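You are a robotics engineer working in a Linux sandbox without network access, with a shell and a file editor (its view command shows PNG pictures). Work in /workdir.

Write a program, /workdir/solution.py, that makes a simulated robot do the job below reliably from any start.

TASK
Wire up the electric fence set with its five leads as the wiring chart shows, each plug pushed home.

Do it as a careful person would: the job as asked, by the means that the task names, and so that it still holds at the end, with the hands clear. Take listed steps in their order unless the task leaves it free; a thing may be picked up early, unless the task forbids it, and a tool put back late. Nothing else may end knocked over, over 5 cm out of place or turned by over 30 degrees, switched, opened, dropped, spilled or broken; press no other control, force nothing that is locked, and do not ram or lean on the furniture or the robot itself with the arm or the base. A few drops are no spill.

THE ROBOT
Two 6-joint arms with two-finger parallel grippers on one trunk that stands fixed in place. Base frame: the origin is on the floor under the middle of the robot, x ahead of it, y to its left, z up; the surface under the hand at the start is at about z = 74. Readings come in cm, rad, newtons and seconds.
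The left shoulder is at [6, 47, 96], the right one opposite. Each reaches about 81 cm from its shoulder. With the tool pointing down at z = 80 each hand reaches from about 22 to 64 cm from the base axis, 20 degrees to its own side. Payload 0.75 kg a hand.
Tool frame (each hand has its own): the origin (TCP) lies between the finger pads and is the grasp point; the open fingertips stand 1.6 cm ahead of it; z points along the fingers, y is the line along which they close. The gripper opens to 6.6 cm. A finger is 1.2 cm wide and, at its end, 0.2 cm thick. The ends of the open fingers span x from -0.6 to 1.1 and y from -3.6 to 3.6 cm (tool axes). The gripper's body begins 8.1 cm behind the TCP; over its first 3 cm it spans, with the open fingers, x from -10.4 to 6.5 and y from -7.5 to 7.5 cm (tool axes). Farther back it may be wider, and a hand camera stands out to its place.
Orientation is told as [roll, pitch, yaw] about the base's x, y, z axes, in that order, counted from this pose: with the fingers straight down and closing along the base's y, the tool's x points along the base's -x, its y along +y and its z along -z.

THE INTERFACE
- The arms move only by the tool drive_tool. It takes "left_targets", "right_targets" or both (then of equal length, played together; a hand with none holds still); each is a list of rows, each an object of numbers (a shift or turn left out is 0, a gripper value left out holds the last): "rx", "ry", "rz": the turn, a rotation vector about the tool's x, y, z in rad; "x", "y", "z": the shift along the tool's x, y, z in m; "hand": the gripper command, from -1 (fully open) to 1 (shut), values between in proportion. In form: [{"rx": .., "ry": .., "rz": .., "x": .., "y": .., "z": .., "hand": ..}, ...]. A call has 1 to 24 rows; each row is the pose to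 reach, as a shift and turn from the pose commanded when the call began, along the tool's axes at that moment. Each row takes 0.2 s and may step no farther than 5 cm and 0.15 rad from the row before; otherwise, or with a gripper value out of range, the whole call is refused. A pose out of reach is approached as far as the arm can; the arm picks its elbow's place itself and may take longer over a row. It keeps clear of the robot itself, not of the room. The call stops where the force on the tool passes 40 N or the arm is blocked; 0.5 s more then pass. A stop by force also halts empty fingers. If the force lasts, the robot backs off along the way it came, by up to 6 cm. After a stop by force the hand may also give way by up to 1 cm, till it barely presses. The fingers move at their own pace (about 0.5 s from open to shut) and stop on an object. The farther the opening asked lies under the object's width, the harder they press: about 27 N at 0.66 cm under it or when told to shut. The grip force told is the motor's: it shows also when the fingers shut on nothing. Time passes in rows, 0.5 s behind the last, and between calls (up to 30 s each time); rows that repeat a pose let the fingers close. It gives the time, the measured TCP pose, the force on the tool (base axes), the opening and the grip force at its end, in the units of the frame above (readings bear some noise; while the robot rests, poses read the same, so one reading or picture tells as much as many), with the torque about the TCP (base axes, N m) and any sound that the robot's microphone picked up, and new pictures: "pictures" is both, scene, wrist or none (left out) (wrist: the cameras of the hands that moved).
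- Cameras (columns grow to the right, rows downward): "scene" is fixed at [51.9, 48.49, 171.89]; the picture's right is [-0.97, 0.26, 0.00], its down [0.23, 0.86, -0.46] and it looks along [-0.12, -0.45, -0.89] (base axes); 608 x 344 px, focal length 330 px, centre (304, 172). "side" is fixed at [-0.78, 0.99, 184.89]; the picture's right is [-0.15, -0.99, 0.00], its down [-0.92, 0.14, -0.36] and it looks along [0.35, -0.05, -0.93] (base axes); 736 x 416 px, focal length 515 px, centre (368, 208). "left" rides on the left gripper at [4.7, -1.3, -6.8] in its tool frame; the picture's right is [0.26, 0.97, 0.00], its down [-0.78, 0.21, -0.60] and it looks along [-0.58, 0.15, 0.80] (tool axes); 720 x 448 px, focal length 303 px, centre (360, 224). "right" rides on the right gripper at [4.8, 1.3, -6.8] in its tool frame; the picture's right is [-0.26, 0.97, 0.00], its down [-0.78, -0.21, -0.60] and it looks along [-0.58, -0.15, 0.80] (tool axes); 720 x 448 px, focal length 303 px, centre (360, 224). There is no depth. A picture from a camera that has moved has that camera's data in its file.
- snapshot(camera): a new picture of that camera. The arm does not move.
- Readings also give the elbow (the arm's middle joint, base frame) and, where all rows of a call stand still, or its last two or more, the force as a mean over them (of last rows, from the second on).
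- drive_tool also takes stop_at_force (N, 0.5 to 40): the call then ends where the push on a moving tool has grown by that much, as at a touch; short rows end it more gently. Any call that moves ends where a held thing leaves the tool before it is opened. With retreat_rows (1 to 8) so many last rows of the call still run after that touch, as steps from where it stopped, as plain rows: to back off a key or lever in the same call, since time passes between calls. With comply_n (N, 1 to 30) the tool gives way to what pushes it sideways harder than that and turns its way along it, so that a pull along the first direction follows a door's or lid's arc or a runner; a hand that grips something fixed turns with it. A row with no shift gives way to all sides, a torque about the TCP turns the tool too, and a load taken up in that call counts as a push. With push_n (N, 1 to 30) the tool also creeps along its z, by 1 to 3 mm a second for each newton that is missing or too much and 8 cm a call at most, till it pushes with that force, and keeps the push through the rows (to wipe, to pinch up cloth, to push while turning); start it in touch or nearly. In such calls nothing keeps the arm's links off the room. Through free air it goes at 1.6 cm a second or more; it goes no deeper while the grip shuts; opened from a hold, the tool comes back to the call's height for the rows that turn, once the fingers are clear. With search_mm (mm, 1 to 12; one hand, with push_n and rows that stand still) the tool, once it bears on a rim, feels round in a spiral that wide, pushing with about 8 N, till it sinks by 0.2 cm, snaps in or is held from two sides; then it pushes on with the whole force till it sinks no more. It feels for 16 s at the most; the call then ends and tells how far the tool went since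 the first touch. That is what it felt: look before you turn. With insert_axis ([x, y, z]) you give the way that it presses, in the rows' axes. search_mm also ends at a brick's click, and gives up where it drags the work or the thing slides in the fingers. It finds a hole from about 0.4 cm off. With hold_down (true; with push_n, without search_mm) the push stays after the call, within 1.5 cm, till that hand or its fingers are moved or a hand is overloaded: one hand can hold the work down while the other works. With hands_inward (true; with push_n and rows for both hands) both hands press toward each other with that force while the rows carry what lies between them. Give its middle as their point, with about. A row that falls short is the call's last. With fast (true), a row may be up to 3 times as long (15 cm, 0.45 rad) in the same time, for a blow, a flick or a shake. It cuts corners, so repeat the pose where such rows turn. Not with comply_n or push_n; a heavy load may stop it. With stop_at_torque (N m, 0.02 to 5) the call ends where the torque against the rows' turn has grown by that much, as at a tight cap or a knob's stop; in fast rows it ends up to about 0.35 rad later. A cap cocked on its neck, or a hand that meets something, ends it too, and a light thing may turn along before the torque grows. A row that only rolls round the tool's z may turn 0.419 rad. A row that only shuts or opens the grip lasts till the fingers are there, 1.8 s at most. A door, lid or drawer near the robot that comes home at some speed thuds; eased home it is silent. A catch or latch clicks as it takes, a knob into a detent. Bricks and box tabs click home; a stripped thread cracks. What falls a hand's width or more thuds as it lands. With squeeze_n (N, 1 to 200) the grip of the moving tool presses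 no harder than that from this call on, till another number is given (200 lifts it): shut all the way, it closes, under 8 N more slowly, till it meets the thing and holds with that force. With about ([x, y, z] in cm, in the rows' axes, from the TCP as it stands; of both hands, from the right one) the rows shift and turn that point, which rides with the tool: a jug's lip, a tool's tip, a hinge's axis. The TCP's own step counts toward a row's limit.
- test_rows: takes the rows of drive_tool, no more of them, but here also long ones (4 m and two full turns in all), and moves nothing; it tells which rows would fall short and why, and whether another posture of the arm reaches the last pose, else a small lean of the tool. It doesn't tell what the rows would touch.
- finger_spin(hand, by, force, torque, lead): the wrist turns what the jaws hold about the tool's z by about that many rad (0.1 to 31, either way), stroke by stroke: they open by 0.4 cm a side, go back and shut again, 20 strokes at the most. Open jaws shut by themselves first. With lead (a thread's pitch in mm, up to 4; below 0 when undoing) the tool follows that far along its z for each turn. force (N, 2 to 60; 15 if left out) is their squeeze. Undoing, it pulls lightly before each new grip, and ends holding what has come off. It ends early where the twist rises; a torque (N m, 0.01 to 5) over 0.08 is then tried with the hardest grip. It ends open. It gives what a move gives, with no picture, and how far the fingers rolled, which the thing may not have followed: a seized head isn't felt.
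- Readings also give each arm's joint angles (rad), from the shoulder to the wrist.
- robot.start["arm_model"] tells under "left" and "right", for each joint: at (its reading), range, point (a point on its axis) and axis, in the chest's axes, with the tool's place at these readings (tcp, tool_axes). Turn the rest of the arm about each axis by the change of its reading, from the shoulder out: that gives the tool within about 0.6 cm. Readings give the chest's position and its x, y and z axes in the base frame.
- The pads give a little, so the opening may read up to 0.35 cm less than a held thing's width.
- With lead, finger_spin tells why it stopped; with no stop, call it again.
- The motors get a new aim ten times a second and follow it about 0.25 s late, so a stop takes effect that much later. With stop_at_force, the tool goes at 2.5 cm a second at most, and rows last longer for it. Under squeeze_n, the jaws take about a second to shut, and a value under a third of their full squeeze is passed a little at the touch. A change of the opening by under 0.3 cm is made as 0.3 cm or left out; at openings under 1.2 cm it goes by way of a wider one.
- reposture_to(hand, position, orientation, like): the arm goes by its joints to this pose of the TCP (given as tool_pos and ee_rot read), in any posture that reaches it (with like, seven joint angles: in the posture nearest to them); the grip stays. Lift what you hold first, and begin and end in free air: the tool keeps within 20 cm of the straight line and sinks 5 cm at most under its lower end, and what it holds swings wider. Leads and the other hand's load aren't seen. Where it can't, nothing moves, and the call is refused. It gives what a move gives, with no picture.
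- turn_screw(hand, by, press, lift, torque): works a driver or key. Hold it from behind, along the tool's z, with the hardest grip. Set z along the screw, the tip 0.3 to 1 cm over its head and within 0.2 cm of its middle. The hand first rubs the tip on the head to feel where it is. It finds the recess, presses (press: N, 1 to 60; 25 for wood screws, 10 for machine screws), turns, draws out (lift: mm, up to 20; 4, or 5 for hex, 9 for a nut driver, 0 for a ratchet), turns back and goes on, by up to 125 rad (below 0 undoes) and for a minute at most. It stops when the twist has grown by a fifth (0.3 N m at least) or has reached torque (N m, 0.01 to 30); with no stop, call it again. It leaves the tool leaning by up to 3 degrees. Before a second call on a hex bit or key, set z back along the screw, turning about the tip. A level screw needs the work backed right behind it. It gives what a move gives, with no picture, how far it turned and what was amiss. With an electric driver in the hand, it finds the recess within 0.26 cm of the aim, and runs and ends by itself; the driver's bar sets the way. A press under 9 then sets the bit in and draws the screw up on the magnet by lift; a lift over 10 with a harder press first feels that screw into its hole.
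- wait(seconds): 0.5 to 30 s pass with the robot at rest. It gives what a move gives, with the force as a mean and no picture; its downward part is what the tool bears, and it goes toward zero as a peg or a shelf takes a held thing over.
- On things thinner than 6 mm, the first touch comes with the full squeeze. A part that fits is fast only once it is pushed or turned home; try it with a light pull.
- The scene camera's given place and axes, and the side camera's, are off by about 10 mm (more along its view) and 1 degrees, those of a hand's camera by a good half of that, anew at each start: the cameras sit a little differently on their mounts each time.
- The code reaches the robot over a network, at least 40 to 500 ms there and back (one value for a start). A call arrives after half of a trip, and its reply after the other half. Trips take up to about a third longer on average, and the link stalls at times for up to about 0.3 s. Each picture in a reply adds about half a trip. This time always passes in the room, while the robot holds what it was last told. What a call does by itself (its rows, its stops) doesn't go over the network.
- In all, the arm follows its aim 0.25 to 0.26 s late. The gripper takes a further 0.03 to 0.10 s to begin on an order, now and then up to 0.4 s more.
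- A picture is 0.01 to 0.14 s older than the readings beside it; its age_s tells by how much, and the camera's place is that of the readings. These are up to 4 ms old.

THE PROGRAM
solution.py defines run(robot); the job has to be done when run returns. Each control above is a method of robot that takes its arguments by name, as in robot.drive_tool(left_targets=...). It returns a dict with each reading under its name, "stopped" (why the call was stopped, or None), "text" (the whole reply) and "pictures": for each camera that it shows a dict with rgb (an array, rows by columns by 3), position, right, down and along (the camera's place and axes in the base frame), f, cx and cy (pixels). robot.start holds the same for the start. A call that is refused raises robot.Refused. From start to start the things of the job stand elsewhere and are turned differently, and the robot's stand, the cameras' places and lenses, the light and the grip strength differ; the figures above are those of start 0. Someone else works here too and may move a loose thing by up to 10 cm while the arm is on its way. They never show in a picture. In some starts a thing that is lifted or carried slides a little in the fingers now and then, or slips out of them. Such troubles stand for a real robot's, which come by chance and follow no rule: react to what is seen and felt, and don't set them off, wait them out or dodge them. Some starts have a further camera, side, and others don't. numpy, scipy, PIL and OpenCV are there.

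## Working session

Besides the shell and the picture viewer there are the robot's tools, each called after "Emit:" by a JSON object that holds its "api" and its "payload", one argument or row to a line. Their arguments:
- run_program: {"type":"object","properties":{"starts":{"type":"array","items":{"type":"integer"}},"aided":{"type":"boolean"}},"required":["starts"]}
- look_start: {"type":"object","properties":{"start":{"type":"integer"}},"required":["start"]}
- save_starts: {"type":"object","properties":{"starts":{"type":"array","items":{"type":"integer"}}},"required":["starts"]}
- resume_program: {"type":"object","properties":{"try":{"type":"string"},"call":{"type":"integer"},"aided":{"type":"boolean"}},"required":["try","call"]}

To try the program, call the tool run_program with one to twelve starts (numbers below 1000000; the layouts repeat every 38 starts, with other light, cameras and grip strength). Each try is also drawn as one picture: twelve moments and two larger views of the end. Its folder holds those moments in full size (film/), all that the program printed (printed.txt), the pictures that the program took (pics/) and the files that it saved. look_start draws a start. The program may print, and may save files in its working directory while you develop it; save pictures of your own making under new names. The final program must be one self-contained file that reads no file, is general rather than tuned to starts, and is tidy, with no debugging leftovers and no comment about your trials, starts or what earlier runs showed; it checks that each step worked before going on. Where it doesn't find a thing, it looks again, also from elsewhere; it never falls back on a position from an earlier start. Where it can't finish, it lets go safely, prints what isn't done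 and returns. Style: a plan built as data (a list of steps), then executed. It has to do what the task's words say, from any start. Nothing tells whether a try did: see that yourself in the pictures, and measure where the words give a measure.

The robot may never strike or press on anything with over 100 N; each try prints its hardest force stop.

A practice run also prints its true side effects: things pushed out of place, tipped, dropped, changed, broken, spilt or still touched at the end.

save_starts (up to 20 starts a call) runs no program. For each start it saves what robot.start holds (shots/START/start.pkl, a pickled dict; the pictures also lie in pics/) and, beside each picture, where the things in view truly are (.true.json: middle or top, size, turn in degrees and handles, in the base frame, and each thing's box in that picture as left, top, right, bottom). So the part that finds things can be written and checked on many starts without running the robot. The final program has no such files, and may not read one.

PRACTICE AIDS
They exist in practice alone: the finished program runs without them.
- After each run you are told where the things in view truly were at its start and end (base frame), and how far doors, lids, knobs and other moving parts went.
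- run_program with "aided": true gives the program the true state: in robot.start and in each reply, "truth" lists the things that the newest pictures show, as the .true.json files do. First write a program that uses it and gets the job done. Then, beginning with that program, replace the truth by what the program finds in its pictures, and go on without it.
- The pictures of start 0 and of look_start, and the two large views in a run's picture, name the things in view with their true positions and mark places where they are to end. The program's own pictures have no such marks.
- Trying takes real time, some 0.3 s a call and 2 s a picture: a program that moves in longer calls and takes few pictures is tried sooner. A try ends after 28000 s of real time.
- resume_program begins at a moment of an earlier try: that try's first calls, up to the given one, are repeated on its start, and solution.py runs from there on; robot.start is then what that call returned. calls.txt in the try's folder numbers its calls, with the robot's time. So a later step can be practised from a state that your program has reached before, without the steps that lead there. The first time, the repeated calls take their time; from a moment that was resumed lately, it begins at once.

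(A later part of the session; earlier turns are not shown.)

```bash
cd /workdir && cat src/p3.py src/p4.py
```

```text
# ------------------------------------------------------------------------------------- one arm

FULL_OPENING = 6.6
TOUCH = 9.5  # the upward force in N that tells a touch from the joints' friction


class Trouble(Exception):
    """A step did not work; the message says what was seen or felt."""


class Arm:
    """An arm with its camera. Poses are true ones: the readings, corrected by what was seen."""

    def __init__(self, robot, side):
        self.robot, self.side = robot, side
        self.snaps = 0  # how many snaps were heard during this arm's moves
        self.calibration = Calibration(np.zeros(6), None, None)
        self.read(robot.start)
        self.aim = self.joints  # the commanded posture
        picture = robot.start["pictures"][side]
        axes = Rotation.from_matrix([picture[way] for way in ("right", "down", "along")]).inv()
        self.calibration.camera = (np.array(picture["position"]) - self.place) @ self.axes
        self.calibration.camera_axes = self.axes.T @ axes.as_matrix()

    def read(self, reply):
        self.reply = reply
        self.opening = reply[self.side + "_gripper_width"]
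        self.force = np.array(reply[self.side + "_wrist_force"], float)
        # The tool's pose is told more finely than the joints are.
        joints = np.delete(np.array(reply[self.side + "_joint angles"], float), 2)
        place, axes, _ = forward(self.side, joints)
        turn = Rotation.from_euler("xyz", reply[self.side + "_ee_rot"]).as_matrix()
        self.readings = joints + self.joint_step(joints, reply[self.side + "_tool_pos"] - place,
                                                 rotation_vector(turn @ FINGERS_DOWN @ axes.T))
        self.joints = self.readings + self.calibration.offsets
        self.place, self.axes, _ = forward(self.side, self.joints)

    def adopt(self, calibration):
        self.aim = self.aim + calibration.offsets - self.calibration.offsets
        self.calibration = calibration
        self.read(self.reply)

    @property
    def holds_plug(self):
        return 1.0 < self.opening < 1.5 and self.reply[self.side + "_finger_force"] > 5

    def locate(self, point):
        """Where a point of the tool is."""
        return self.place + self.axes @ point

    def posture(self, place, axes):
        return inverse(self.side, np.asarray(place, float), axes)

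    def leeway(self, joints):
        """How far the joints are from their nearest limit; negative for an impossible posture."""
        joints = joints - self.calibration.offsets
        return np.nan_to_num(np.minimum(joints - JOINT_LOW, JOINT_HIGH - joints).min(-1), nan=-1.0)

    def joint_step(self, joints, shift, turn, point=np.zeros(3)):
        """The small change of posture that shifts a tool point and turns the tool as asked."""
        weight = np.array([50, 50, 50, 250, 250, 250])
        slope = weight[:, None] * jacobian(self.side, joints, point)
        return np.linalg.solve(slope.T @ slope + 400 * np.eye(6),
                               slope.T @ (weight * np.r_[shift, turn]))

    def send(self, postures, opening=None, picture=False, **options):
        """Commands postures, one a row. Tells whether all of them were carried out."""
        postures = [self.aim, *postures]
        shifts, turns = strides(self.side, postures)
        parts = 1 + np.maximum(shifts / 4.6, turns / 0.14).astype(int)
        postures = np.vstack([np.linspace(start, end, count + 1)[1:]
                              for start, end, count in zip(postures, postures[1:], parts)])
        for first in range(0, len(postures), 24):
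            chunk = postures[first:first + 24]
            origin, frame, _ = forward(self.side, self.aim - self.calibration.offsets)
            places, axes, _ = forward(self.side, chunk - self.calibration.offsets)
            moves = np.hstack([(places - origin) @ frame / 100, rotation_vector(frame.T @ axes)])
            rows = [dict(zip(("x", "y", "z", "rx", "ry", "rz"), move)) for move in moves.tolist()]
            if opening is not None:
                rows = [dict(row, hand=1 - 2 * opening / FULL_OPENING) for row in rows]
            wanted = "wrist" if picture and first + 24 >= len(postures) else "none"
            try:
                self.read(self.robot.drive_tool(**{self.side + "_targets": rows}, pictures=wanted,
                                                **options))
            except self.robot.Refused as refusal:
                raise Trouble(f"the {self.side} arm refused a move: {refusal}") from refusal
            self.snaps += "snap" in self.reply["text"].partition("heard:")[2]
            self.aim = chunk[-1]
            log_call(self, len(rows), options)  #D
            if self.reply["stopped"] or "out of reach" in self.reply["text"]:
                self.aim = self.joints
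                return False
        return True

    def follow(self, path, pace=3.0, settle=0, **options):
        """Goes along a fine path of postures, leading each joint by its play.

        pace is the largest step of a row. What a joint lags beyond its play at the end is the
        arm's sag, and is left out of the next move.
        """
        start, lead, rows = self.joints, self.aim - self.joints, []
        (shifts, turns), steps = strides(self.side, path), abs(np.diff(path, axis=0))
        size = np.max([shifts / pace, turns / 0.11, steps.max(1) / 0.16], 0)
        along = np.r_[0, np.cumsum(size + 1e-9)]
        marks = np.linspace(0, along[-1], int(along[-1]) + 2)
        knots = np.array([np.interp(marks, along, joint) for joint in np.transpose(path)]).T
        for before, knot in zip(knots, knots[1:]):
            lead = np.where(abs(knot - before) > 7e-4, np.sign(knot - before) * JOINT_PLAY, lead)
            rows.append(knot + lead)
        if not self.send(rows + rows[-1:] * settle, **options):
            return False
        moved = self.joints - start
        lag = np.where(abs(moved) > 0.004, np.sign(moved), self.aim - self.joints)
        lag = np.clip(lag, -JOINT_PLAY, JOINT_PLAY)
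        self.aim = self.joints + np.where(steps.sum(0) > 0.03, lead, lag)
        return True

    def line(self, place, axes=None, start=None):
        """Postures along a straight, evenly turning way of the tool."""
        joints = self.joints if start is None else start
        origin, frame, _ = forward(self.side, joints)
        turn = np.zeros(3) if axes is None else rotation_vector(axes @ frame.T)
        count = 2 + int(norm(place - origin) / 0.7 + norm(turn) / 0.04)
        path = [joints]
        for share in np.linspace(0, 1, count + 1)[1:]:
            here, now, _ = forward(self.side, path[-1])
            shift = origin + share * (place - origin) - here
            rest = rotation_vector(rotation(share * turn) @ frame @ now.T)
            path.append(path[-1] + self.joint_step(path[-1], shift, rest))

    def move(self, place, axes=None, within=np.inf, **options):
        """Goes straight to a pose, and makes up for it if it ends farther off than within."""
        for _ in range(3):
            if not self.follow(self.line(place, axes), **options):
                return False
            if norm(self.place - place) < within:
                break
        return True

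    def nudge(self, point, shift, **options):
        """One small step of a tool point, with hardly any turn."""
        step = self.joint_step(self.joints, shift, np.zeros(3), point)
        return self.follow([self.joints, self.joints + step], **options)

    def grip(self, opening, rows=3, **options):
        """Sets the fingers; a stop by force halts them, so the order may have to be repeated."""
        return any(self.send([self.aim] * rows, opening, **options) for _ in range(3))

    def lead_for(self, force, point=np.zeros(3)):
        """How far the command has to lead the joints for a point of the tool to give a force."""
        return force @ jacobian(self.side, self.joints, point)[:3] / 100 / JOINT_STIFFNESS

    def relax(self):
        """Takes the command back till the arm presses on nothing."""
        self.send([self.joints])
        for _ in range(2):
            if self.force[2] > 7:
                self.send([self.joints + self.lead_for((self.force[2] - 4) * Z_AXIS)] * 2)
                self.aim = self.joints

    def push_down(self, point, line, axes, enough):
        """Pushes a point of the tool down the plumb line through a place, till enough() says so.

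        The tool is kept at the given axes. Where it sticks, the push grows and rocks a little.
        """
        newtons, trim, stuck = 0, np.zeros(6), False
        for step in range(40):
            here = self.locate(point)
            fix = self.joint_step(self.joints, (line - here) * [1, 1, 0],
                                  rotation_vector(axes @ self.axes.T), point)
            down = self.joint_step(self.joints, -Z_AXIS, np.zeros(3), point)
            if not stuck:
                trim += 0.3 * fix
            elif newtons > 4:
                trim += 0.3 * self.lead_for(self.force * [1, 1, 0], point)
            goal = (self.joints + fix + trim + JOINT_PLAY * np.clip(down / 0.01, -1, 1)
                    + (0.1 if stuck else 0.25) * down + self.lead_for(-newtons * Z_AXIS, point))
            rock = self.lead_for(5 * heading(step * np.pi / 3), point)
            rows = np.outer((1, 1, 0, -1, -1, 0, 0) if newtons else (0, 0), rock) + goal
            done = self.send(rows)
            log("     push", newtons, "off", (self.locate(point) - line) * 10, "rot", np.degrees(rotation_vector(axes @ self.axes.T)))  #D
            if not done or enough() or newtons >= 30:
                break
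            stuck = (here - self.locate(point))[2] < 0.08
            newtons += 2 * stuck

    def feel_down(self):
        """Feels round for a hole under what the hand holds."""
        self.send([self.aim] * 3, push_n=9, search_mm=3, insert_axis=(-self.axes[2]).tolist())
        self.aim = self.joints
        self.relax()

    def view(self, faint=5.0):
        """What the hand camera sees now."""
        if self.side not in self.reply.get("pictures", {}):
            self.send([self.aim], picture=True)
        return View(self.reply["pictures"][self.side], self, faint)


# ------------------------------------------------------------------------------------- planning

PICK_OPENING, SNUG_OPENING, LOOK_OPENING = 2.8, 1.9, 1.3
GRIP_POINT = np.array([FINGER_MIDDLE, 0, 1.15])  # where a plug's axis is to cross the fingers
GRIP_BACK = 1.4  # how far behind the plug's front it is to cross them
CAMERA, SIGHT = np.array([4.7, 0, -6.8]), np.array([-0.28, 0, 0.96])  # a free line of sight
OUTWARD = {"left": 1, "right": -1}
BLOCKED = 1000.0  # the cost of what cannot be done

GRIPPER = np.vstack([
    grid((-3, 3), np.linspace(-7.5, 7.5, 7), (-8.1, -10)),   # rails
    grid((-10.9, -8.6, -6.3), (-2.2, 0, 2.2), (-9.4, -13)),  # motor
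    grid((4.7, 6.6), (-3.3, 0, 3.3), (-6, -8)),              # camera
    grid((-2.6, 2.6), (-3.8, 3.8), (-4.4,)),                 # roots of the fingers
    grid((-3, 3), (-3, 3), (-14, -18, -23)),                 # wrist
])
FINGERTIPS = grid((-0.1, 0.75), (-1.7, 1.7), (FINGER_END,))
FINGERS = np.vstack([finger_corners(PICK_OPENING, side, range(7)) for side in (-1, 1)])

# Limits for a hold from which a plug can be seen and pushed home: the angle between fingers and
# plug in degrees; how far behind its front it crosses them, and at which z; the x of its tip.
GOOD_HOLD = ((42, 65), (0.85, 1.9), (0, 1.5), (0, 4.4))
FAIR_HOLD = ((40, 69), (0.75, 2.0), (0, 1.67), (0, 4.6))
BARE_HOLD = ((34, 73), (0, 2.45), (0, 1.8), (0, 4.85))


@dataclass
class Grasp:
    """A way to take a plug: the angle from the fingers to the pin and the roll round the pin.

    Both may be arrays, for many grasps at once.
    """
    angle: float
    roll: float = 0.0
    cost: float = 0.0

    def down(self, plug):
        """The way across the plug along which the fingers go over it."""
        level = unit(np.cross(plug.axis, Z_AXIS) + 1e-9 * X_AXIS)
        roll = np.asarray(self.roll)[..., None]
        return np.cos(roll) * np.cross(plug.axis, level) - np.sin(roll) * level

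    def pose(self, plug):
        """The tool's place and axes: the plug deep in the fingers, but these above its floor."""
        angle, down = np.asarray(self.angle)[..., None], self.down(plug)
        x = np.sin(angle) * plug.axis - np.cos(angle) * down
        z = np.cos(angle) * plug.axis + np.sin(angle) * down
        axes = np.stack([x, np.cross(z, x), z], -1)
        place = plug.at(-GRIP_BACK) - axes @ GRIP_POINT
        lowest = place[..., 2:] + (axes[..., 2, :] @ FINGERTIPS.T).min(-1, keepdims=True)
        lift = np.maximum(0, plug.floor + 0.03 - lowest) / np.maximum(-down[..., 2:], 0.2)
        return place - lift * down, axes

    def hover(self, plug):
        place, axes = self.pose(plug)
        return place - 3.5 * axes[..., 2] + 1.5 * Z_AXIS, axes

    def held(self, plug):
        """The plug in the tool's frame."""
        place, axes = self.pose(plug)
        return Plug((plug.front - place) @ axes, plug.axis @ axes)


LEVELLING = Grasp(np.radians(51))
USUAL_HOLD = Grasp(np.radians(55)).held(Plug(np.zeros(3), X_AXIS))


def grip_back(held):
    """How far behind its front a held plug crosses the fingers."""
    return (held.front[0] - FINGER_MIDDLE) / held.axis[0]


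def hold_is(limits, held):
    angle, back = np.degrees(np.arctan2(held.axis[0], held.axis[2])), grip_back(held)
    measures = angle, back, held.at(-back)[2], held.tip[0]
    return held.merit > 0.25 and all(low < it < high for it, (low, high) in zip(measures, limits))


def upright_axes(arm, held):
    """The tool's axes, near the present ones, at which the held plug points straight down."""
    return turn_onto(arm.axes @ held.axis, -Z_AXIS) @ arm.axes


class Room:
    """What the arms must keep clear of, and ways around it."""

    def __init__(self, board=NOMINAL_BOARD):
        self.sockets = dict(zip(SOCKET_NAMES, socket_row(board)))
        self.low, self.high = socket_row(board).min(0), socket_row(board).max(0)
        self.taken = set()  # the sockets with a plug in them

    def obstacles(self):
        far, low, high = 500, self.low, self.high
        boxes = [((-far, -far, 0), (far, far, TABLE)),
                 ((-far, -far, 0), (17.3, far, 85)),           # the robot's stand
                 ((high[0] + 8, -far, 0), (far, far, 102)),    # chart and solar panel
                 (low - [5.2, 5, 9], high + [5.2, 5, -5]),     # the board
                 (low - [3.7, 3.2, 9], high + [3.7, 3.2, 0])]  # the boxes
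        boxes += [(self.sockets[name] - 0.8, self.sockets[name] + [0.8, 0.8, 5])
                  for name in self.taken]
        return np.array(boxes, float)

    def distance(self, points, skip_table=False):
        """The least distance of a set of points from the obstacles; negative inside one."""
        boxes = self.obstacles()[int(skip_table):]
        out = np.maximum(boxes[:, 0] - points[..., None, :], points[..., None, :] - boxes[:, 1])
        return (norm(np.maximum(out, 0)) + np.minimum(out.max(-1), 0)).min((-1, -2))

    def clearance(self, arm, joints, extra=None):
        place, axes, elbow = forward(arm.side, joints)
        shape = GRIPPER if extra is None else np.vstack([GRIPPER, extra])
        points = place[..., None, :] + shape @ np.swapaxes(axes, -1, -2)
        wrist = place - HAND * axes[..., 2]
        forearm = np.stack([wrist + share * (elbow - wrist) for share in (0, 0.3, 0.6)], -2)
        return np.minimum(self.distance(points), self.distance(forearm) - 3.5)

    def posture_cost(self, arm, joints):
        """High near the joints' limits, a stretched arm and obstacles."""
        room, joints = arm.leeway(joints), np.nan_to_num(joints)
        clearance, elbow = self.clearance(arm, joints), joints[..., 2]
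        cost = (8 * np.maximum(0, 0.3 - room) + 6 * np.maximum(0, 0.8 - elbow)
                + 2 * np.maximum(0, 2 - clearance))
        return np.where((room > 0.06) & (clearance > 0.6) & (elbow > 0.33), cost, BLOCKED)

    def viewpoint(self, arm, target, distance, plane=None):
        """A posture that shows a place from above, or from well outside a plane through it."""
        tilts = np.radians(grid(range(-50, 51, 10), range(-30, 41, 10), (0,)))
        axes = rotation(tilts) @ facing(-15 * OUTWARD[arm.side], 4)
        sights = axes @ SIGHT
        places = target - distance * sights - axes @ CAMERA
        postures = arm.posture(places, axes)
        rays = target - np.linspace(3, distance, 12)[:, None] * sights[:, None]
        costs = self.posture_cost(arm, postures) + 2 * norm(tilts)
        costs += 5 * (self.distance(rays, skip_table=True) < 0)
        costs += BLOCKED * ((places[:, 0] < 24) | (places[:, 2] < TABLE + 9))
        if plane is not None:
            costs += 12 * np.maximum(0, 0.6 - abs(sights @ plane))
        return postures[costs.argmin()], costs.min()

    def upright(self, arm, held, tip):
        """Postures that hold a plug upright with its tip at a place, and their costs."""
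        yaws = np.arange(-42, 43, 7)
        axes = facing(0, -55)
        axes = about(2, np.radians(yaws)) @ turn_onto(axes @ held.axis, -Z_AXIS) @ axes
        postures = arm.posture(tip - axes @ held.tip, axes)
        return postures, self.posture_cost(arm, postures) + (yaws / 28) ** 2

    def insertions(self, arm, held, socket):
        """Postures for the first look at a socket, and the costs of plugging in from them."""
        postures, costs = self.upright(arm, held, socket + [-5.5, 0, 2.5])
        seated, last_costs = self.upright(arm, held, socket - [0, 0, 1.5])
        wrist_flips = wrist_turn(postures, seated) > 2
        return postures, np.maximum(costs, last_costs) + BLOCKED * wrist_flips

    def onward_cost(self, arm, postures, socket):
        """The cost of plugging in what is held in each of these postures."""
        ends, costs = self.insertions(arm, USUAL_HOLD, socket)
        return (costs + 0.25 * wrist_turn(postures[:, None], ends)).min(1)

    def grasp(self, arm, plug, socket=None):
        """The best grasp of a plug: for plugging it into socket or, with none, for moving it."""
        angles = (55, 60) if socket is not None else (80, 90, 70, 60, 100, 110, 120)
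        rolls = np.r_[0, np.outer((5, 10, 15, 22, 30, 45, 60, 80, 100), (1, -1)).ravel()]
        angle, roll = np.radians(grid(angles, rolls)).T
        grasps = Grasp(angle, roll)
        place, axes = grasps.pose(plug)
        postures = np.array([arm.posture(place, axes), arm.posture(*grasps.hover(plug))])
        costs = self.posture_cost(arm, postures).max(0) + 2 * abs(angle - angle[0]) + abs(roll)
        costs += BLOCKED * (wrist_turn(*postures) > 1.5)
        shallow = norm(place + axes @ GRIP_POINT - plug.at(-GRIP_BACK))
        costs += 12 * np.maximum(0, shallow - 0.12) + BLOCKED * (shallow > 0.5)
        fingers = place[:, None] + FINGERS @ np.swapaxes(axes, 1, 2)
        costs += 5 * np.maximum(0, 0.6 - self.distance(fingers, skip_table=True))
        if socket is not None:
            costs += self.onward_cost(arm, postures[0], socket)
        best = costs.argmin()
        return Grasp(angle[best], roll[best], costs[best])

    def way(self, arm, goal, held=None, tether=None):
        """A clear path to a posture: straight there if that is free, otherwise higher up.

        tether is the place at which the held plug's cord is fast, and the cord's length.
        """
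        extra = FINGERTIPS if held is None else np.vstack([FINGERTIPS, held.tip, held.rear])
        ends = np.array([arm.joints, goal])
        needed = min(2.0, self.clearance(arm, ends, extra).min() - 0.25)
        places, best = forward(arm.side, ends)[0], (-np.inf, None)
        for height in (0, 82, 86, 90, 95, 102):
            first, last = (arm.line(np.r_[place[:2], max(place[2], height)], start=joints)
                           for place, joints in zip(places, ends))
            path = np.vstack([first, swing(arm.side, first[-1], last[-1]), last[::-1]])
            room = arm.leeway(path).min() - min(0.03, arm.leeway(ends).min() - 0.01)
            slack = min(self.clearance(arm, path, extra).min() - needed, 20 * room)
            if tether is not None:
                place, axes, _ = forward(arm.side, path)
                span = norm(place + axes @ held.rear - tether[0])
                slack = min(slack, max(tether[1], span[0], span[-1]) + 0.3 - span.max())
            if slack >= 0:
                return path
            best = max(best, (slack, path), key=lambda entry: entry[0])
        if best[0] + needed < min(0.3, needed):
            raise Trouble("no clear way for the arm")
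        return best[1]
```

```bash
cd /workdir && sed -n 1,330p src/p5.py
```

```text
# -------------------------------------------------------------------------------------- the job


@dataclass(frozen=True)
class Lead:
    colour: str
    sockets: tuple
    cord: float  # how far the cord reaches between the boots without pulling


WIRING_CHART = [
    Lead("yellow", ("PAINEL SOL", "REGULADOR SOL"), 26.0),
    Lead("blue", ("BATERIA 12 V", "REGULADOR BAT"), 26.0),
    Lead("black", ("REGULADOR CARGA", "ELETRIFICADOR 12 V"), 19.0),
    Lead("red", ("ELETRIFICADOR CERCA", "TESTE CERCA"), 26.0),
    Lead("green", ("ELETRIFICADOR TERRA", "TESTE TERRA"), 26.0),
]
CERTAIN = 0.45  # the merit from which a sighting counts as a plug
DETOUR = 1.0    # the cost of turning a plug in the fingers before it is taken to its socket
ENTERED = 0.9   # how deep a pin slides into its hole at the least before it has to be pushed
# The looks at a socket, the second closer: how far off it may be, and the standpoints of the
# pin's tip to try (before it, beside it, above it).
LOOKS_AT_SOCKET = [((0.4, 0.4, 0.25), ((5, 2.6, 1.2), (7, 3, 1), (5, -2.2, 1.2), (3.5, 2.6, 1.8))),
                   ((0.15, 0.15, 0.15), ((2.4, 1.6, 0.7), (3.8, 2, 0.7), (2.6, -1.4, 0.7)))]
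FIRM_PUSH, HARDEST_PUSH = 23, 31  # N, as the arm reads them
HOME_GAP = 0.17  # the widest gap that may seem to be left under a plug that is home


class Job:
    def __init__(self, robot):
        self.arms = {side: Arm(robot, side) for side in OUTWARD}
        self.room = Room()
        self.loose = {lead: [] for lead in WIRING_CHART}  # where the loose plugs were last seen
        self.exposure = dict.fromkeys(WIRING_CHART, 0.15)  # less for a cord under another
        self.tried = collections.Counter()  # how often an arm has set out for a socket

    def open_sockets(self, lead):
        return [name for name in lead.sockets if name not in self.room.taken]

    def anchor(self, lead):
        """Where the cord leaves the lead's seated plug, if there is one."""
        return next((Plug(self.room.sockets[name], -Z_AXIS).rear for name in lead.sockets
                     if name in self.room.taken), None)

    def chord(self, lead):
        """Points on the straight line between the lead's loose plugs."""
        plugs = self.loose[lead]
        return np.linspace(plugs[0].tip, plugs[-1].tip, 30) if plugs else np.zeros((0, 3))

    # moving

    @staticmethod
    def check(arm, done):
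        if not done:
            raise Trouble(f"the {arm.side} arm stopped: {arm.reply['stopped'] or 'out of reach'}")

    def travel(self, arm, goal, **options):
        if arm.leeway(goal) < 0:
            raise Trouble(f"the {arm.side} arm does not reach there")
        self.check(arm, arm.follow(self.room.way(arm, goal), 3.5, **options))

    def carry(self, arm, lead, held, goal):
        anchor = self.anchor(lead)
        tether = None if anchor is None else (anchor, lead.cord)
        self.check(arm, arm.follow(self.room.way(arm, goal, held, tether), 2.0))

    def park(self, side):
        arm = self.arms[side]
        goal = arm.posture([34, 50 * OUTWARD[side], 104], FINGERS_DOWN)
        if abs(goal - arm.joints).max() > 0.15:
            self.travel(arm, goal)

    def take_arm(self, side):
        """One arm works at a time, the other waits at its own end of the table."""
        self.park("left" if side == "right" else "right")
        return self.arms[side]

    def look_at(self, arm, target, distance=38, plane=None, opening=LOOK_OPENING):
        goal, cost = self.room.viewpoint(arm, target, distance, plane)
        if cost >= BLOCKED:
            raise Trouble(f"the {arm.side} arm has no place to look from")
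        self.travel(arm, goal, opening=opening, settle=1, picture=True)
        return arm.view()

    def sink(self, arm, place, axes, way):
        """Goes the last bit to a pose along a way, or till a touch. Gives the way that is left."""
        self.check(arm, arm.move(place - 0.6 * way, axes, pace=0.6))
        for _ in range(12):
            miss = place - arm.place
            left = miss @ way
            if left < 0.05 or arm.force[2] > TOUCH:
                break
            step = min(left, 0.2) * way + 0.5 * (miss - left * way)
            self.check(arm, arm.nudge(np.zeros(3), step))
        log("   sunk, miss", (arm.place - place) @ axes, "up %.2f" % ((place - arm.place) @ way), "Fz", arm.force[2])  #D
        arm.relax()
        return (place - arm.place) @ way

    # finding things

    def calibrate(self, arm, y):
        """Finds where the hand's camera sits on its mount."""
        for x in (30, 34, 27):
            wide = self.look_at(arm, np.array([x, y, TABLE]), opening=FULL_OPENING)
            arm.grip(LOOK_OPENING, 4, picture=True)
            shift, support = find_camera_mount([wide, arm.view()])
            log("mount", arm.side, shift, "%.2f" % support)  #D
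            if support > 0.45:
                arm.adopt(replace(arm.calibration, camera=arm.calibration.camera + shift))
                return
        raise Trouble(f"the {arm.side} camera does not show the fingertips")

    def survey(self):
        """Finds the board, the errors of each arm's readings, and the loose plugs."""
        sightings, views = [], []

        def look(target, distance, plane=None):
            views.append(self.look_at(arm, target, distance, plane))
            seen = identify_sockets(views[-1])
            return [(views[-1], seen)] if len(seen) >= 4 else []

        for side, y, near in (("right", -30, (6, 7)), ("left", 16, (3, 2))):
            arm = self.take_arm(side) if side == "left" else self.arms[side]
            self.calibrate(arm, y)
            views.append(arm.view())
            own = []
            for x, aside in ((40, 0), (49, 0), (58, 0), (53, 10), (45, -10), (56, -8)):
                if len(own) < 2:
                    own += look(np.array([x, y + aside, TABLE]), 38)
            if not own:
                raise Trouble(f"the {side} camera finds no sockets")
            self.room = Room(fit_board(sightings + own)[0])
            sightings += own + look(self.room.sockets[SOCKET_NAMES[near[0]]], 17)
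            sightings += look(self.room.sockets[SOCKET_NAMES[near[1]]], 24, X_AXIS)
        board, calibrations = fit_board(sightings)
        log("board", board, [(v.arm.side[0], list(s)) for v, s in sightings])  #D
        self.room = Room(board)
        for arm, calibration in calibrations.items():
            arm.adopt(calibration)
        for view in views:
            view.locate(view.arm.calibration)
        for lead in WIRING_CHART:
            plugs = distinct(plug for view in views for plug in self.plugs_in(view, lead, (0,)))[:2]
            self.loose[lead] = plugs
            if len(plugs) == 2:
                shows = cord_shows(views, lead.colour, plugs[0].at(-4.5), plugs[1].at(-4.5))
                self.exposure[lead] = np.clip(shows, 0.15 if lead.colour == "black" else 0, 0.3)
            log("loose", lead.colour, [(p.middle, round(p.merit, 2)) for p in self.loose[lead]], "exposure %.2f" % self.exposure[lead])  #D

    def plugs_in(self, view, lead, dips, ground=TABLE, least=CERTAIN):
        """The lead's loose plugs on the table before and beside the board, or on the boxes."""
        def in_sight(place):
            return self.room.distance(np.linspace(place, view.place, 60), skip_table=True) > -1.2

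        low, high = self.room.low[:2] - (4.5, 4), self.room.high[:2] + (4.5, 4)
        if ground == TABLE:
            low, high = np.array([TABLE_EDGE, low[1] - 26]), high + (2.5, 26)
        finder, anchor = PlugFinder(view, lead.colour, low, high, ground), self.anchor(lead)
        return [plug for plug in finder.find(dips, in_sight) if plug.merit > least
                and (anchor is None or 5 < norm(plug.middle - anchor) < lead.cord + 7)]

    def find_loose(self, lead):
        """Looks for the lead's loose plugs: where they should be first, then all around."""
        wanted = len(self.open_sockets(lead))
        x, y, _ = np.mean([self.room.sockets[name] for name in lead.sockets], 0)
        known = [plug.middle for plug in self.loose[lead]]
        spots = [np.mean(known, 0)] + known if wanted == len(known) == 2 else []
        expected = len(spots)
        spots += [np.array([x - back, y + aside, TABLE])
                  for aside in (0, 14, -14, 30, -30) for back in (13, 24, 5)]
        spots += [self.room.sockets[name] + [back, 0, 0]
                  for name in self.open_sockets(lead) for back in (0, 6)]
        arm, found = self.take_arm("left" if y > 0 else "right"), []
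        for count, spot in enumerate(spots):
            ground = ground_under(spot)
            if len(found) >= (wanted if ground == TABLE else 1):
                break
            distance = 38 if ground == TABLE else 27
            if self.room.viewpoint(arm, spot, distance)[1] < BLOCKED:
                view = self.look_at(arm, spot, distance)
                dips = (0,) if count < expected else DIPS
                found = distinct(found + self.plugs_in(view, lead, dips, ground))
        log("found", lead.colour, [(p.middle, p.axis, round(p.merit, 2)) for p in found], "expected", known); log_truth(arm, lead.colour)  #D
        if not found:
            raise Trouble(f"no loose {lead.colour} plug is in sight")
        self.loose[lead] = found[:wanted]
        return found[:wanted]

    def size_up(self, arm, lead, plug):
        """The plug's slant. It takes a second view, from the side."""
        last = plug.seen_from
        for _ in range(3):
            view = self.look_at(arm, plug.middle, 22, replace(plug, seen_from=last).plane)
            last, ground = view.place, ground_under(plug.middle)
            near = [seen for seen in self.plugs_in(view, lead, DIPS, ground, least=0.3)
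                    if norm(seen.middle - plug.middle) < 12]
            if not near:
                continue
            seen, before = near[0], plug
            planes = np.array([before.plane, seen.plane])
            axis = unit(np.linalg.solve(planes.T @ planes + 0.01 * np.eye(3), seen.axis))
            log("   size up", seen.middle, seen.axis, "->", axis, "planes %.2f" % abs(planes[0] @ planes[1]))  #D
            plug = seen
            if abs((seen.middle - before.middle) @ before.plane) < 2 and axis[2] < 0.55:
                middle = seen.raised(rise_at(np.arcsin(-axis[2])) - rise_at(seen.dip)).middle
                start = Plug(middle + axis * BODY_LENGTH / 2, axis)
                seen = fit_plug(view, start, seen.plane, (0.4, 0.15, 0.6, 0.01, 0.005), 1).settled()
                log("   sized", seen.middle, seen.axis, "%.2f" % seen.merit); log_truth(arm, lead.colour)  #D
                return seen
        raise Trouble(f"no two views of the {lead.colour} plug agree")

    @staticmethod
    def refind(arm, lead, plug, within):
        """The plug as the camera shows it from just above."""
        middle = plug.middle[:2]
        finder = PlugFinder(arm.view(), lead.colour, middle - within, middle + within, plug.floor)
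        starts = [seen.raised(plug.middle[2] - seen.middle[2]).dipped(plug.dip)
                  for seen in finder.find((plug.dip,))[:1]]
        fits = [finder.fit(start, (0.4, 0.3, 0.3, 0.1, 0.02), 0.7) for start in starts + [plug]]
        seen = max(fits, key=lambda fit: fit.merit * (1 + 0.1 * fit.axis @ plug.axis)).settled()
        log("   refind", seen.middle, seen.axis, "moved", seen.middle - plug.middle, "%.2f" % seen.merit, len(starts))  #D
        if seen.merit < 0.3:
            raise Trouble(f"the {lead.colour} plug is no longer where it lay")
        return seen

    @staticmethod
    def see_held(arm, held, above=0.0):
        """The held plug in the tool's frame, as the camera shows what is above a height."""
        view, place, axes = arm.view(), arm.place, arm.axes
        guess = Plug(place + axes @ held.front, axes @ held.axis)
        across = np.cross(axes[:, 1], guess.axis)
        seen = fit_plug(view, guess, across, (0.3, 0.3, 0.05, 0.15, 0.02), 2, above)
        if held.merit:
            unmoved = fit_plug(view, guess, across, (0.05, 0.05, 0.03, 0.02, 0.02), 0, above)
            log("     wide %.2f unmoved %.2f" % (seen.merit, unmoved.merit), (seen.tip - unmoved.tip) @ axes)  #D
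            seen = unmoved if unmoved.merit > 0.9 * seen.merit else seen
        held = Plug((seen.front - place) @ axes, seen.axis @ axes, seen.merit)
        log("   held", held.front, "back %.2f depth %.2f angle %.1f skew %.1f" % (b := grip_back(held), held.at(-b)[2], np.degrees(np.arctan2(held.axis[0], held.axis[2])), np.degrees(held.axis[1])), "tip", held.tip, "%.2f" % held.merit)  #D
        return held

    # choosing

    def choose_grasp(self, arm, lead, plug, socket):
        """The best grasp, be it one for plugging in or one after which the plug is levelled."""
        direct, detour = self.room.grasp(arm, plug, socket), self.room.grasp(arm, plug)
        detour.cost += DETOUR
        if detour.cost < min(direct.cost, BLOCKED):
            detour.cost += self.choose_spot(arm, arm.posture(*detour.hover(plug)), lead, socket)[0]
        return min(direct, detour, key=lambda grasp: grasp.cost)

    def choose_plug(self, lead, plugs):
        """Which arm takes which of the loose plugs to which socket."""
        options = []
        for side, plug, name in itertools.product(self.arms, plugs, self.open_sockets(lead)):
            socket = self.room.sockets[name]
            cost = self.choose_grasp(self.arms[side], lead, plug, socket).cost
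            cost += 2 * self.tried[side, name]
            on_the_left = plug.middle[1] >= max(other.middle[1] for other in plugs)
            if len(plugs) == 2 and on_the_left != (name == lead.sockets[0]):
                cost += 5  # the cord would cross itself
            options.append((cost + 0.05 * norm(plug.middle - socket), side, plug, name))
        cost, side, plug, name = min(options, key=lambda option: option[0])
        if cost >= BLOCKED:
            raise Trouble(f"no arm gets at a {lead.colour} plug")
        self.tried[side, name] += 1
        return side, plug, name

    def choose_spot(self, arm, joints, lead, socket, avoid=()):
        """The cost and the place for levelling a plug on the table, on its way to the socket."""
        room, anchor, origin = self.room, self.anchor(lead), forward(arm.side, joints)[0]
        cords = [self.chord(other) for other in WIRING_CHART if other != lead]
        others = np.vstack([np.zeros(3), *cords, *avoid])
        shifts = grid(np.arange(socket[0] - 25, socket[0] - 7.5, 1.5),
                      origin[1] + np.arange(-15, 16, 3), (0,))
        options = []
        for turn in np.radians(range(0, 360, 20)):
            plug = Plug((TABLE + BODY_RADIUS) * Z_AXIS, heading(turn))
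            low, high = (arm.posture(place + shifts, axes)
                         for place, axes in (LEVELLING.pose(plug), LEVELLING.hover(plug)))
            costs = np.maximum(room.posture_cost(arm, low), room.posture_cost(arm, high))
            costs += BLOCKED * (wrist_turn(low, high) > 1.5) + room.onward_cost(arm, low, socket)
            costs += 0.3 * wrist_turn(high, joints) + 0.08 * norm((shifts - origin)[:, :2])
            points = shifts[:, None] + np.linspace(plug.at(-6), plug.tip, 5)
            costs += 1.5 * np.maximum(0, 2.5 - norm(points[:, :, None] - others).min((1, 2)))
            costs += 5 * np.maximum(0, 1.5 - room.distance(points + 0.1 * Z_AXIS, skip_table=True))
            if anchor is not None:
                reach = shifts + plug.rear - anchor
                outward = unit(reach) @ plug.axis
                costs += 1 - outward + 3 * np.maximum(0, -outward)  # a folded cord keeps a kink
                costs += 3 * np.maximum(0, norm(reach) - lead.cord + 3)
            options.append((costs.min(), Plug(plug.front + shifts[costs.argmin()], plug.axis)))
        return min(options, key=lambda option: option[0])

    # handling a plug

    def approach(self, arm, lead, plug, socket):
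        """Hovers over a plug till it has been seen from where its best grasp begins."""
        for _ in range(4):
            grasp = self.choose_grasp(arm, lead, plug, socket)
            log("grasp", np.degrees([grasp.angle, grasp.roll]), "cost %.1f" % grasp.cost)  #D
            if grasp.cost >= BLOCKED:
                raise Trouble(f"the {lead.colour} plug lies out of the gripper's way")
            goal = arm.posture(*grasp.hover(plug))
            self.travel(arm, goal, opening=PICK_OPENING, settle=1, picture=True)
            before, plug = plug, self.refind(arm, lead, plug, 6)
            if norm(plug.middle - before.middle) < 2 and plug.axis @ before.axis > 0.98:
                return plug, grasp
        raise Trouble(f"the views of the {lead.colour} plug disagree")

    def lift(self, arm, held):
        self.check(arm, arm.move(arm.place + 3.5 * Z_AXIS, within=1.0, pace=1.0))
        return self.see_held(arm, held)

    def pick(self, arm, lead, plug, grasp):
        """Lines the fingers up with a plug and takes it. Gives it in the tool's frame."""
        for _ in range(3):
            place, axes = grasp.pose(plug)
            self.check(arm, arm.move(place - 1.8 * grasp.down(plug), axes, pace=1.5, settle=1,
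                                     picture=True))
            before, plug = plug, self.refind(arm, lead, plug, 2)
            if plug.axis @ before.axis < 0.85:
                raise Trouble(f"the {lead.colour} plug has turned away")
            place, axes = grasp.pose(plug)
            off = norm(np.cross(place - arm.place, grasp.down(plug)))
            if off < 0.6 and axes[:, 1] @ arm.axes[:, 1] > 0.99:
                break
        down = grasp.down(plug)
        if self.sink(arm, place + 0.15 * down, axes, down) > 0.5:  # a finger is on something
            self.check(arm, arm.move(arm.place - 0.5 * down, pace=0.6))
            arm.grip(SNUG_OPENING)
```

```bash
cd /workdir && sed -n 330,600p src/p5.py
```

```text
            arm.grip(SNUG_OPENING)
            self.sink(arm, place + 0.15 * down, axes, down)
        arm.grip(0, 4)
        if not arm.holds_plug:
            arm.grip(PICK_OPENING)
            raise Trouble(f"the fingers did not close on the {lead.colour} plug alone")
        return self.lift(arm, grasp.held(plug))

    def set_down(self, arm, lead, held, socket, avoid=()):
        """Draws the held plug onto the table; it turns in the eased fingers. Gives its place."""
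        cost, spot = self.choose_spot(arm, arm.joints, lead, socket, avoid)
        if cost >= BLOCKED:
            raise Trouble(f"no room to set the {lead.colour} plug down")
        log("spot", spot.front, spot.axis, "cost %.1f" % cost)  #D
        place, axes = LEVELLING.pose(spot)
        self.carry(arm, lead, held, arm.posture(place + 3 * Z_AXIS - 2.5 * spot.axis, axes))
        arm.grip(0, 2, squeeze_n=7)
        self.check(arm, arm.move(place + 1.0 * Z_AXIS, axes, pace=0.7))
        self.sink(arm, place - 0.4 * Z_AXIS, axes, -Z_AXIS)
        return spot

    def level(self, arm, lead, held, socket):
        """Brings the held plug to a hold for plugging in, taking it anew on the table if needed."""
        used = []
        while not hold_is(FAIR_HOLD if used else GOOD_HOLD, held):
            if len(used) == 2:
                raise Trouble(f"the {lead.colour} plug does not sit well in the fingers")
            spot = self.set_down(arm, lead, held, socket, used)
            used.append(spot.front)
            for _ in range(3):
                held = self.see_held(arm, LEVELLING.held(spot))
                if hold_is(FAIR_HOLD, held):
                    break
                arm.grip(SNUG_OPENING)
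                slide = np.clip(grip_back(held) - GRIP_BACK, -1.5, 1.5) * spot.axis
                self.sink(arm, arm.place + slide - 0.3 * Z_AXIS, LEVELLING.pose(spot)[1], -Z_AXIS)
                arm.grip(0, 4)
            arm.grip(0, 4, squeeze_n=200)
            held = self.lift(arm, LEVELLING.held(spot))
        return held

    def stand_upright(self, arm, lead, held, socket):
        """Stands the held plug upright and brings it in front of the socket."""
        goals, costs = self.room.insertions(arm, held, socket)
        costs = costs + 0.25 * wrist_turn(goals, arm.joints)
        if costs.min() >= BLOCKED:
            raise Trouble("the plug cannot be held upright over its socket")
        self.carry(arm, lead, held, goals[costs.argmin()])

    def bring_tip(self, arm, held, place, **options):
        axes = upright_axes(arm, held)
        self.check(arm, arm.move(place - axes @ held.tip, axes, pace=1.0, **options))

    def see_both(self, arm, held, hole, spread):
        """The held plug and the socket's hole in one picture; None for a hole that is unclear."""
        held = self.see_held(arm, held)
        if not hold_is(BARE_HOLD, held):
            raise Trouble("the plug has shifted in the fingers")
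        found, merit = find_ring(arm.view(faint=3.0), hole, spread)
        log("   ring", found, "moved", found - hole, "%.2f" % merit)  #D
        return held, found if merit > 0.42 and norm((found - hole) / spread) < 4.5 else None

    def find_hole(self, arm, held, socket):
        """Comes up to the socket in two looks. Gives the held plug and the hole."""
        ahead = unit(arm.axes[:, 2] * [1, 1, 0])
        aside = np.cross(ahead, Z_AXIS) * OUTWARD[arm.side]
        hole = socket
        for spread, standpoints in LOOKS_AT_SOCKET:
            for back, beside, up in standpoints:
                self.bring_tip(arm, held, hole - back * ahead + beside * aside + up * Z_AXIS,
                               within=0.45)
                held, seen = self.see_both(arm, held, hole, spread)
                if seen is not None:
                    hole = seen
                    break
        if hole is socket:
            raise Trouble("the socket does not show")
        return held, hole

    def lower(self, arm, held, hole):
        """Lowers the pin's tip on the hole, keeping it lined up, till it is in or held back."""
        held_back = 0.0
        for _ in range(20):
            miss = hole - arm.locate(held.tip)
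            depth, off = miss[2], norm(miss[:2])
            log("   miss", miss * 10, "held back %.2f" % held_back)  #D
            if depth > 0.25 or held_back > 0.4:
                break
            drop = 0.15 if off < 0.12 or not -0.35 < depth < 0.05 else 0.0
            height = arm.place[2]
            self.check(arm, arm.nudge(held.tip, 0.7 * miss * [1, 1, 0] - drop * Z_AXIS))
            if depth > -0.1:
                held_back = max(0, held_back + 0.8 * drop - (height - arm.place[2]))

    def enter(self, arm, held, hole):
        """Lines the pin up with the hole and slides it in. Gives the held plug and the hole."""
        def depth():
            return (hole - arm.locate(held.tip))[2]

        for _ in range(7):
            self.bring_tip(arm, held, hole + 0.6 * Z_AXIS, settle=1, picture=True)
            held, seen = self.see_both(arm, held, hole, (0.1, 0.1, 0.1))
            hole = hole if seen is None else seen
            off = norm((hole - arm.locate(held.tip))[:2])
            if off > 0.5 or arm.axes[2] @ held.axis > -np.cos(0.08):
                continue
            self.lower(arm, held, hole - 0.05 * unit(arm.axes[:, 2] * [1, 1, 0]))
            log("   entry depth %.2f" % depth())  #D
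            if depth() > 0.1:
                arm.push_down(held.middle, hole, upright_axes(arm, held),
                              lambda: arm.force[2] > TOUCH or depth() > ENTERED + 0.4)
                log("   light push depth %.2f" % depth())  #D
                arm.relax()
            if depth() < ENTERED and arm.holds_plug:
                arm.feel_down()
                log("   felt depth %.2f" % depth())  #D
            if not arm.holds_plug:
                return held, hole
            if depth() > ENTERED:
                held = self.see_held(arm, held, hole[2] + 0.2)
                if depth() > ENTERED - 0.2:
                    return held, hole
            arm.view()  #D
            self.check(arm, arm.move(arm.place + (depth() + 1) * Z_AXIS, within=0.6, pace=0.6))
            held = replace(held, merit=0)
        raise Trouble("the pin does not find the hole")

    def push_home(self, arm, held, hole, snaps):
        """Pushes the entered plug: till the count of snaps has grown and it bears firmly."""
        def enough():
            lowest = min(arm.locate(tip)[2] for tip in FINGERTIPS * [1, 0, 1])
            limit = FIRM_PUSH if arm.snaps > snaps else HARDEST_PUSH
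            return arm.force[2] > limit or norm(arm.force) > 35 or lowest < hole[2] + 0.12

        arm.push_down(held.middle, hole, upright_axes(arm, held), enough)
        log("   pushed", "front over hole", (arm.locate(held.front) - hole) * 10, "snap", arm.snaps > snaps, "fingers %.2f" % (min(arm.locate(tip)[2] for tip in FINGERTIPS * [1, 0, 1]) - hole[2]), "Fz", arm.force[2])  #D
        arm.relax()

    def let_go(self, arm):
        self.check(arm, arm.grip(2.6))
        self.check(arm, arm.move(arm.place - 1.5 * arm.axes[:, 2] + 0.6 * Z_AXIS, within=0.7,
                                 pace=0.7))

    def regrip(self, arm, front):
        """Takes hold of a plug that stands in its socket anew, a little higher up."""
        axes = upright_axes(arm, USUAL_HOLD)
        place = front + 0.3 * Z_AXIS - axes @ USUAL_HOLD.front
        self.check(arm, arm.move(place, axes, within=0.2, pace=0.5))
        arm.grip(0, 4)
        log("   regrip")  #D
        if not arm.holds_plug:
            raise Trouble("the plug does not stand in its socket")
        return Plug(USUAL_HOLD.at(0.3), USUAL_HOLD.axis)

    def seat(self, arm, held, hole, snaps):
        """Pushes the entered plug and lets go, till it is seen to stay home."""
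        for _ in range(5):
            if arm.holds_plug:
                self.push_home(arm, held, hole, snaps)
            self.let_go(arm)
            gap, support = seating_gap(arm.view(), hole)
            log("   gap %.2f support %.2f snap %d" % (gap, support, arm.snaps > snaps), "hole", hole); log_truth(arm, " ")  #D
            if gap < HOME_GAP and support > (0.3 if arm.snaps > snaps else 0.55):
                return
            held = self.regrip(arm, hole + gap * Z_AXIS)
        raise Trouble("the plug does not stay home")

    def put_down(self, arm, lead, socket):
        """Lays the held plug on the table: flat if there is a way to, otherwise as it is held."""
        arm.move(arm.place + 3.5 * Z_AXIS, within=1.0, pace=1.0)
        try:
            self.set_down(arm, lead, USUAL_HOLD, socket)
        except Trouble:
            log("   no flat set down:", sys.exc_info()[1])  #D
            arm.move(np.r_[min(arm.place[0], socket[0] - 12), arm.place[1:]], pace=1.5)
            arm.move(np.r_[arm.place[:2], TABLE + 2], pace=1.0, stop_at_force=8)

    def recover(self, arm, lead, socket):
        """Puts down what the hand holds, and draws back."""
        arm.relax()
        if arm.holds_plug:
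            self.put_down(arm, lead, socket)
        arm.grip(PICK_OPENING, squeeze_n=200)
        if arm.place[2] < 90:
            arm.move(arm.place + 2 * Z_AXIS - 3 * arm.axes[:, 2], within=1.5, pace=1.5)

    # the steps

    def plug_in(self, lead):
        """One try at getting one more plug of the lead home."""
        side, plug, name = self.choose_plug(lead, self.find_loose(lead))
        arm, socket = self.take_arm(side), self.room.sockets[name]
        log("plug in", lead.colour, name, side, plug.middle)  #D
        try:
            plug, grasp = self.approach(arm, lead, self.size_up(arm, lead, plug), socket)
            held = self.level(arm, lead, self.pick(arm, lead, plug, grasp), socket)
            self.stand_upright(arm, lead, held, socket)
            held, hole = self.find_hole(arm, held, socket)
            snaps = arm.snaps
            self.seat(arm, *self.enter(arm, held, hole), snaps)
        except Trouble:
            self.recover(arm, lead, socket)
            raise
        self.room.taken.add(name)
        self.loose[lead] = []
        print(f"The {lead.colour} plug in {name} is home.")
        arm.move(arm.place - 5 * arm.axes[:, 2], pace=1.5)

    def plan(self):
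        """The steps after the survey: the leads nearest to the board first, but one that lies
        under another only after that."""
        def nearness(lead):
            return np.mean([plug.front[0] for plug in self.loose[lead]] or [0])

        def under(lead, other):
            close = (norm(self.chord(lead)[:, None] - self.chord(other)) < 4).any()
            return close and self.exposure[lead] < self.exposure[other] - 0.1

        waiting, steps = list(WIRING_CHART), []
        while waiting:
            lead = max((lead for lead in waiting
                        if not any(under(lead, other) for other in waiting)), key=nearness)
            waiting.remove(lead)
            steps += [Step(f"plug in the {lead.colour} lead's {end} end", self.plug_in, (lead,))
                      for end in ("first", "second")]
        return steps


@dataclass
class Step:
    title: str
    action: callable
    arguments: tuple = ()

    def attempt(self, tries=3):
        for _ in range(tries):
            try:
                self.action(*self.arguments)
                return True
            except Trouble as trouble:
                print(f"Could not {self.title}: {trouble}.")
        return False


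def execute(plan, rounds=3):
    """Carries out the steps; one that keeps failing waits till the others are done."""
    for _ in range(rounds):
        plan = [step for step in plan if not step.attempt()]
    for step in plan:
        print("NOT DONE:", step.title)
    return not plan


def run(robot):
    job = Job(robot)
    if execute([Step("find the board and the leads", job.survey)]):
        execute(job.plan())
    execute([Step(f"draw the {side} hand clear", job.park, (side,)) for side in OUTWARD])
```

```bash
cd /workdir/dev && cat idq.py dv.py && ls /workdir/runs | tail -30 && df -h /workdir | tail -1
```

```text
# socket identification in all survey views, against the true row
from cr import *
import os
exec(os.environ.get('PATCH',''),S.__dict__)
ims=[];lab=[];tot=[0,0,0,0]
for run in sorted(r for g in sys.argv[1].split() for r in glob.glob('../runs/'+g)):
    L=open(run+'/log.txt').read().split('\n'); pend=[]
    board=np.array(re.findall(r'-?[\d.]+',[l for l in L if l.startswith('board')][0].split(']')[0]),float)
    for l in L:
        m=re.match(r'  \[(\d+)\].*w=([\d.]+).*PIC',l)
        if m and float(m[2])<3: pend.append(int(m[1]))
        if l.startswith('board'): break
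    V,_=survey(run); row=S.socket_row(board); out=[]
    for n,vf in zip(pend,V):
        v=getview(S,f'{run}/d/{n:04d}.pkl'); seen=S.identify_sockets(v); px=vf.project(row)
        vis=[k for k in range(10) if vf.inside(px[k]) and vf.past_fingers()[int(px[k,1]),int(px[k,0])]]
        bad=[k for k in seen if norm(seen[k]-px[k])>12]
        tot[0]+=len(vis)>=4; tot[1]+=len(seen)>=4; tot[2]+=len(bad)>0; tot[3]+=len(seen)-len(bad)
        if bad or (len(vis)>=4 and len(seen)<4):
            out.append(f'{n}: vis {vis} seen {list(seen)} bad {bad}')
            im=v.image.astype(np.uint8).copy()
            for k,p in seen.items(): cv2.putText(im,str(k),tuple((p+[4,-4]).astype(int).tolist()),0,0.6,(255,0,255),2)
            for p in v.project(S.find_dark_dots(v,S.SOCKET_TOP,(42,-62),(70,45))[0]): cv2.circle(im,tuple(p.astype(int).tolist()),7,(0,255,255),1)
            ims.append(im); lab.append(f'{run[8:]}:{n}')
    if out: print(run[8:],*out,sep='\n   ')
print('views with 4 visible, identified, bad, good dots',tot); pickle.dump((ims,lab),open('idq.pkl','wb'))
import sys; sys.path.insert(0,'/workdir/dev'); sys.path.insert(0,'/workdir')
import numpy as np, cv2, glob, pickle, types, time
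from devlog import load; from tile import tile
def module(*parts):
    m=types.ModuleType('S'); sys.modules['S']=m; src=''.join(open(f'/workdir/src/{p}.py').read() for p in parts)
    m.log_call=lambda *a:None; m.log=lambda *a:None; exec(compile(src,'S','exec'),m.__dict__); return m
def getarm(S,d,h=None):
    if isinstance(d,str): d=load(d)
    h=h or d['side']; a=S.Arm(types.SimpleNamespace(start=d),h)
    a.adopt(S.Calibration(*d['cal'])); return a
def getview(S,d,faint=5.0,**k): return getarm(S,d,**k).view(faint)
def draw(v,pts,box=None,k=3,pad=20):
    U=np.vstack([v.project(np.reshape(p,(-1,3))) for p in pts])
    if box is None: box=[max(0,int(U[:,0].min())-pad),max(0,int(U[:,1].min())-pad),max(30,int(U[:,0].max())+pad),max(30,int(U[:,1].max())+pad)]
    im=cv2.resize(v.image.astype(np.uint8)[box[1]:box[3],box[0]:box[2]],None,fx=k,fy=k,interpolation=cv2.INTER_CUBIC)
    for u in U: cv2.circle(im,tuple(np.round(((u-box[:2]+0.5)*k-0.5)*4).astype(int).tolist()),5,(255,0,255),-1,cv2.LINE_AA,2)
    return im
042_start9
043_start6
044_start6
045_start6
046_start9
047_start20
048_start42
048_start44
049_start14
049_start22
049_start25
049_start28
049_start31
049_start33
049_start37
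049_start42
049_start44
049_start50
050_start1
050_start10
050_start11
050_start13
050_start16
050_start2
050_start25
050_start31
050_start33
050_start5
050_start7
050_start8
/dev/vda        252G  9.5G   72G  12% /
```

```bash
cd /workdir/dev && cat cr.py | head -60; cat devlog.py | head -70
```

```text
# survey views of crossing cords
from dv import *
import re,itertools
S=module('p1','p2','p3','p4','p5'); norm=S.norm
def survey(run):
    L=open(run+'/log.txt').read().split('\n'); pend=[]
    for l in L:
        m=re.match(r'  \[(\d+)\].*w=([\d.]+).*PIC',l)
        if m and float(m[2])<3: pend.append(int(m[1]))
        if l.startswith('board'): break
    cal={}
    for f in sorted(glob.glob(run+'/d/*.pkl'))[::-1]:
        d=pickle.load(open(f,'rb')); cal.setdefault(d['side'],d['cal'])
        if len(cal)==2: break
    V=[];T={}
    for n in pend:
        d=load(f'{run}/d/{n:04d}.pkl'); d['cal']=cal[d['side']]; V.append(getview(S,d))
        for col in ('yellow','blue','black','red','green'):
            P=np.array([t['centre'] for t in d.get('truth',[]) if t['name']==col+' jack plug'])
            if len(P)==2: T[col]=P
    return V,T
if __name__=='__main__':
  ims=[];lab=[]
  for run in sorted(r for g in sys.argv[1:] for r in glob.glob('../runs/'+g)):
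    V,T=survey(run)
    for a,b in itertools.combinations(T,2):
        A,B=(np.linspace(*T[c],60) for c in (a,b)); D=norm(A[:,None]-B); i,j=np.unravel_index(D.argmin(),D.shape)
        if D.min()<1.5:
            c=A[i]; best=min((v for v in V if v.plan_view(74.2,c[:2]-3,c[:2]+3,0.5)[2].all()),key=lambda v:norm(v.place-c),default=None)
            if best is None: print(run,a,b,'unseen'); continue
            col,_,seen=best.plan_view(74.2,c[:2]-7,c[:2]+7,0.05)
            ims.append(col[::-1,::-1].astype(np.uint8).copy()); lab.append(f'{run[8:11]}_{run[17:]} {a} {b} {D.min():.1f} d{norm(best.place-c):.0f}')
  tile(ims,5,labels=lab,scale=1)
import pickle, time, os, builtins, numpy as np, cv2
np.set_printoptions(precision=2,suppress=True,linewidth=200)
_F=[]; N=[0]; T0=time.time()
def log(*a):
    if not _F: _F.append(open('log.txt','w'))
    builtins.print(*a,file=_F[0],flush=True)
def log_call(arm,n,options):
    import sys
    r=arm.reply; h=arm.side; N[0]+=1
    fw=sys._getframe(1).f_globals['forward']; p=fw(h,arm.aim)[0]
    extra=[l for l in r['text'].split('\n') if l and not l.startswith(('t:','left_','right_','chest','left joints','right joints','pictures'))]
    log(f"  [{N[0]}] t={r['t']:.0f} {h[0]} n={n} p={arm.place} e={arm.place-p} F={np.round(r[h+'_wrist_force']).astype(int)} w={arm.opening} q={arm.joints}",'PIC' if r.get('pictures') else '',r['stopped'] or '',' | '.join(extra)[:300] if (r['stopped'] or options or 'reach' in r['text'] or 'heard' in r['text']) else '')
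    with open('tab.txt','a') as f: builtins.print(N[0],int(h=='left'),int('push_n' in options),*np.round(np.r_[arm.joints,arm.aim,r[h+'_wrist_force'],r[h+'_ft_torque']],5),file=f)
    if r.get('pictures'):
        d={k:v for k,v in r.items() if k!='pictures'}; d['pictures']={c:dict(p,rgb=cv2.imencode('.png',p['rgb'])[1]) for c,p in r['pictures'].items()}
        c=arm.calibration; d.update(side=h,cal=(c.offsets,c.camera,c.camera_axes),n=N[0]); os.makedirs('d',exist_ok=True); pickle.dump(d,open(f'd/{N[0]:04d}.pkl','wb'))
def load(f):
    d=pickle.load(open(f,'rb'))
    for p in d['pictures'].values():
        if p['rgb'].ndim<3: p['rgb']=cv2.imdecode(p['rgb'],1)
    return d

def log_truth(arm,colour):
    T=[(t['name'][:3],t['centre'],t.get('yaw'),t.get('tilt')) for t in arm.reply.get("truth",[]) if "plug" in t["name"] and colour in t["name"] and (colour!=" " or np.linalg.norm(t["centre"]-arm.place)<6)]
    if T and colour: log('   truth',T)
```

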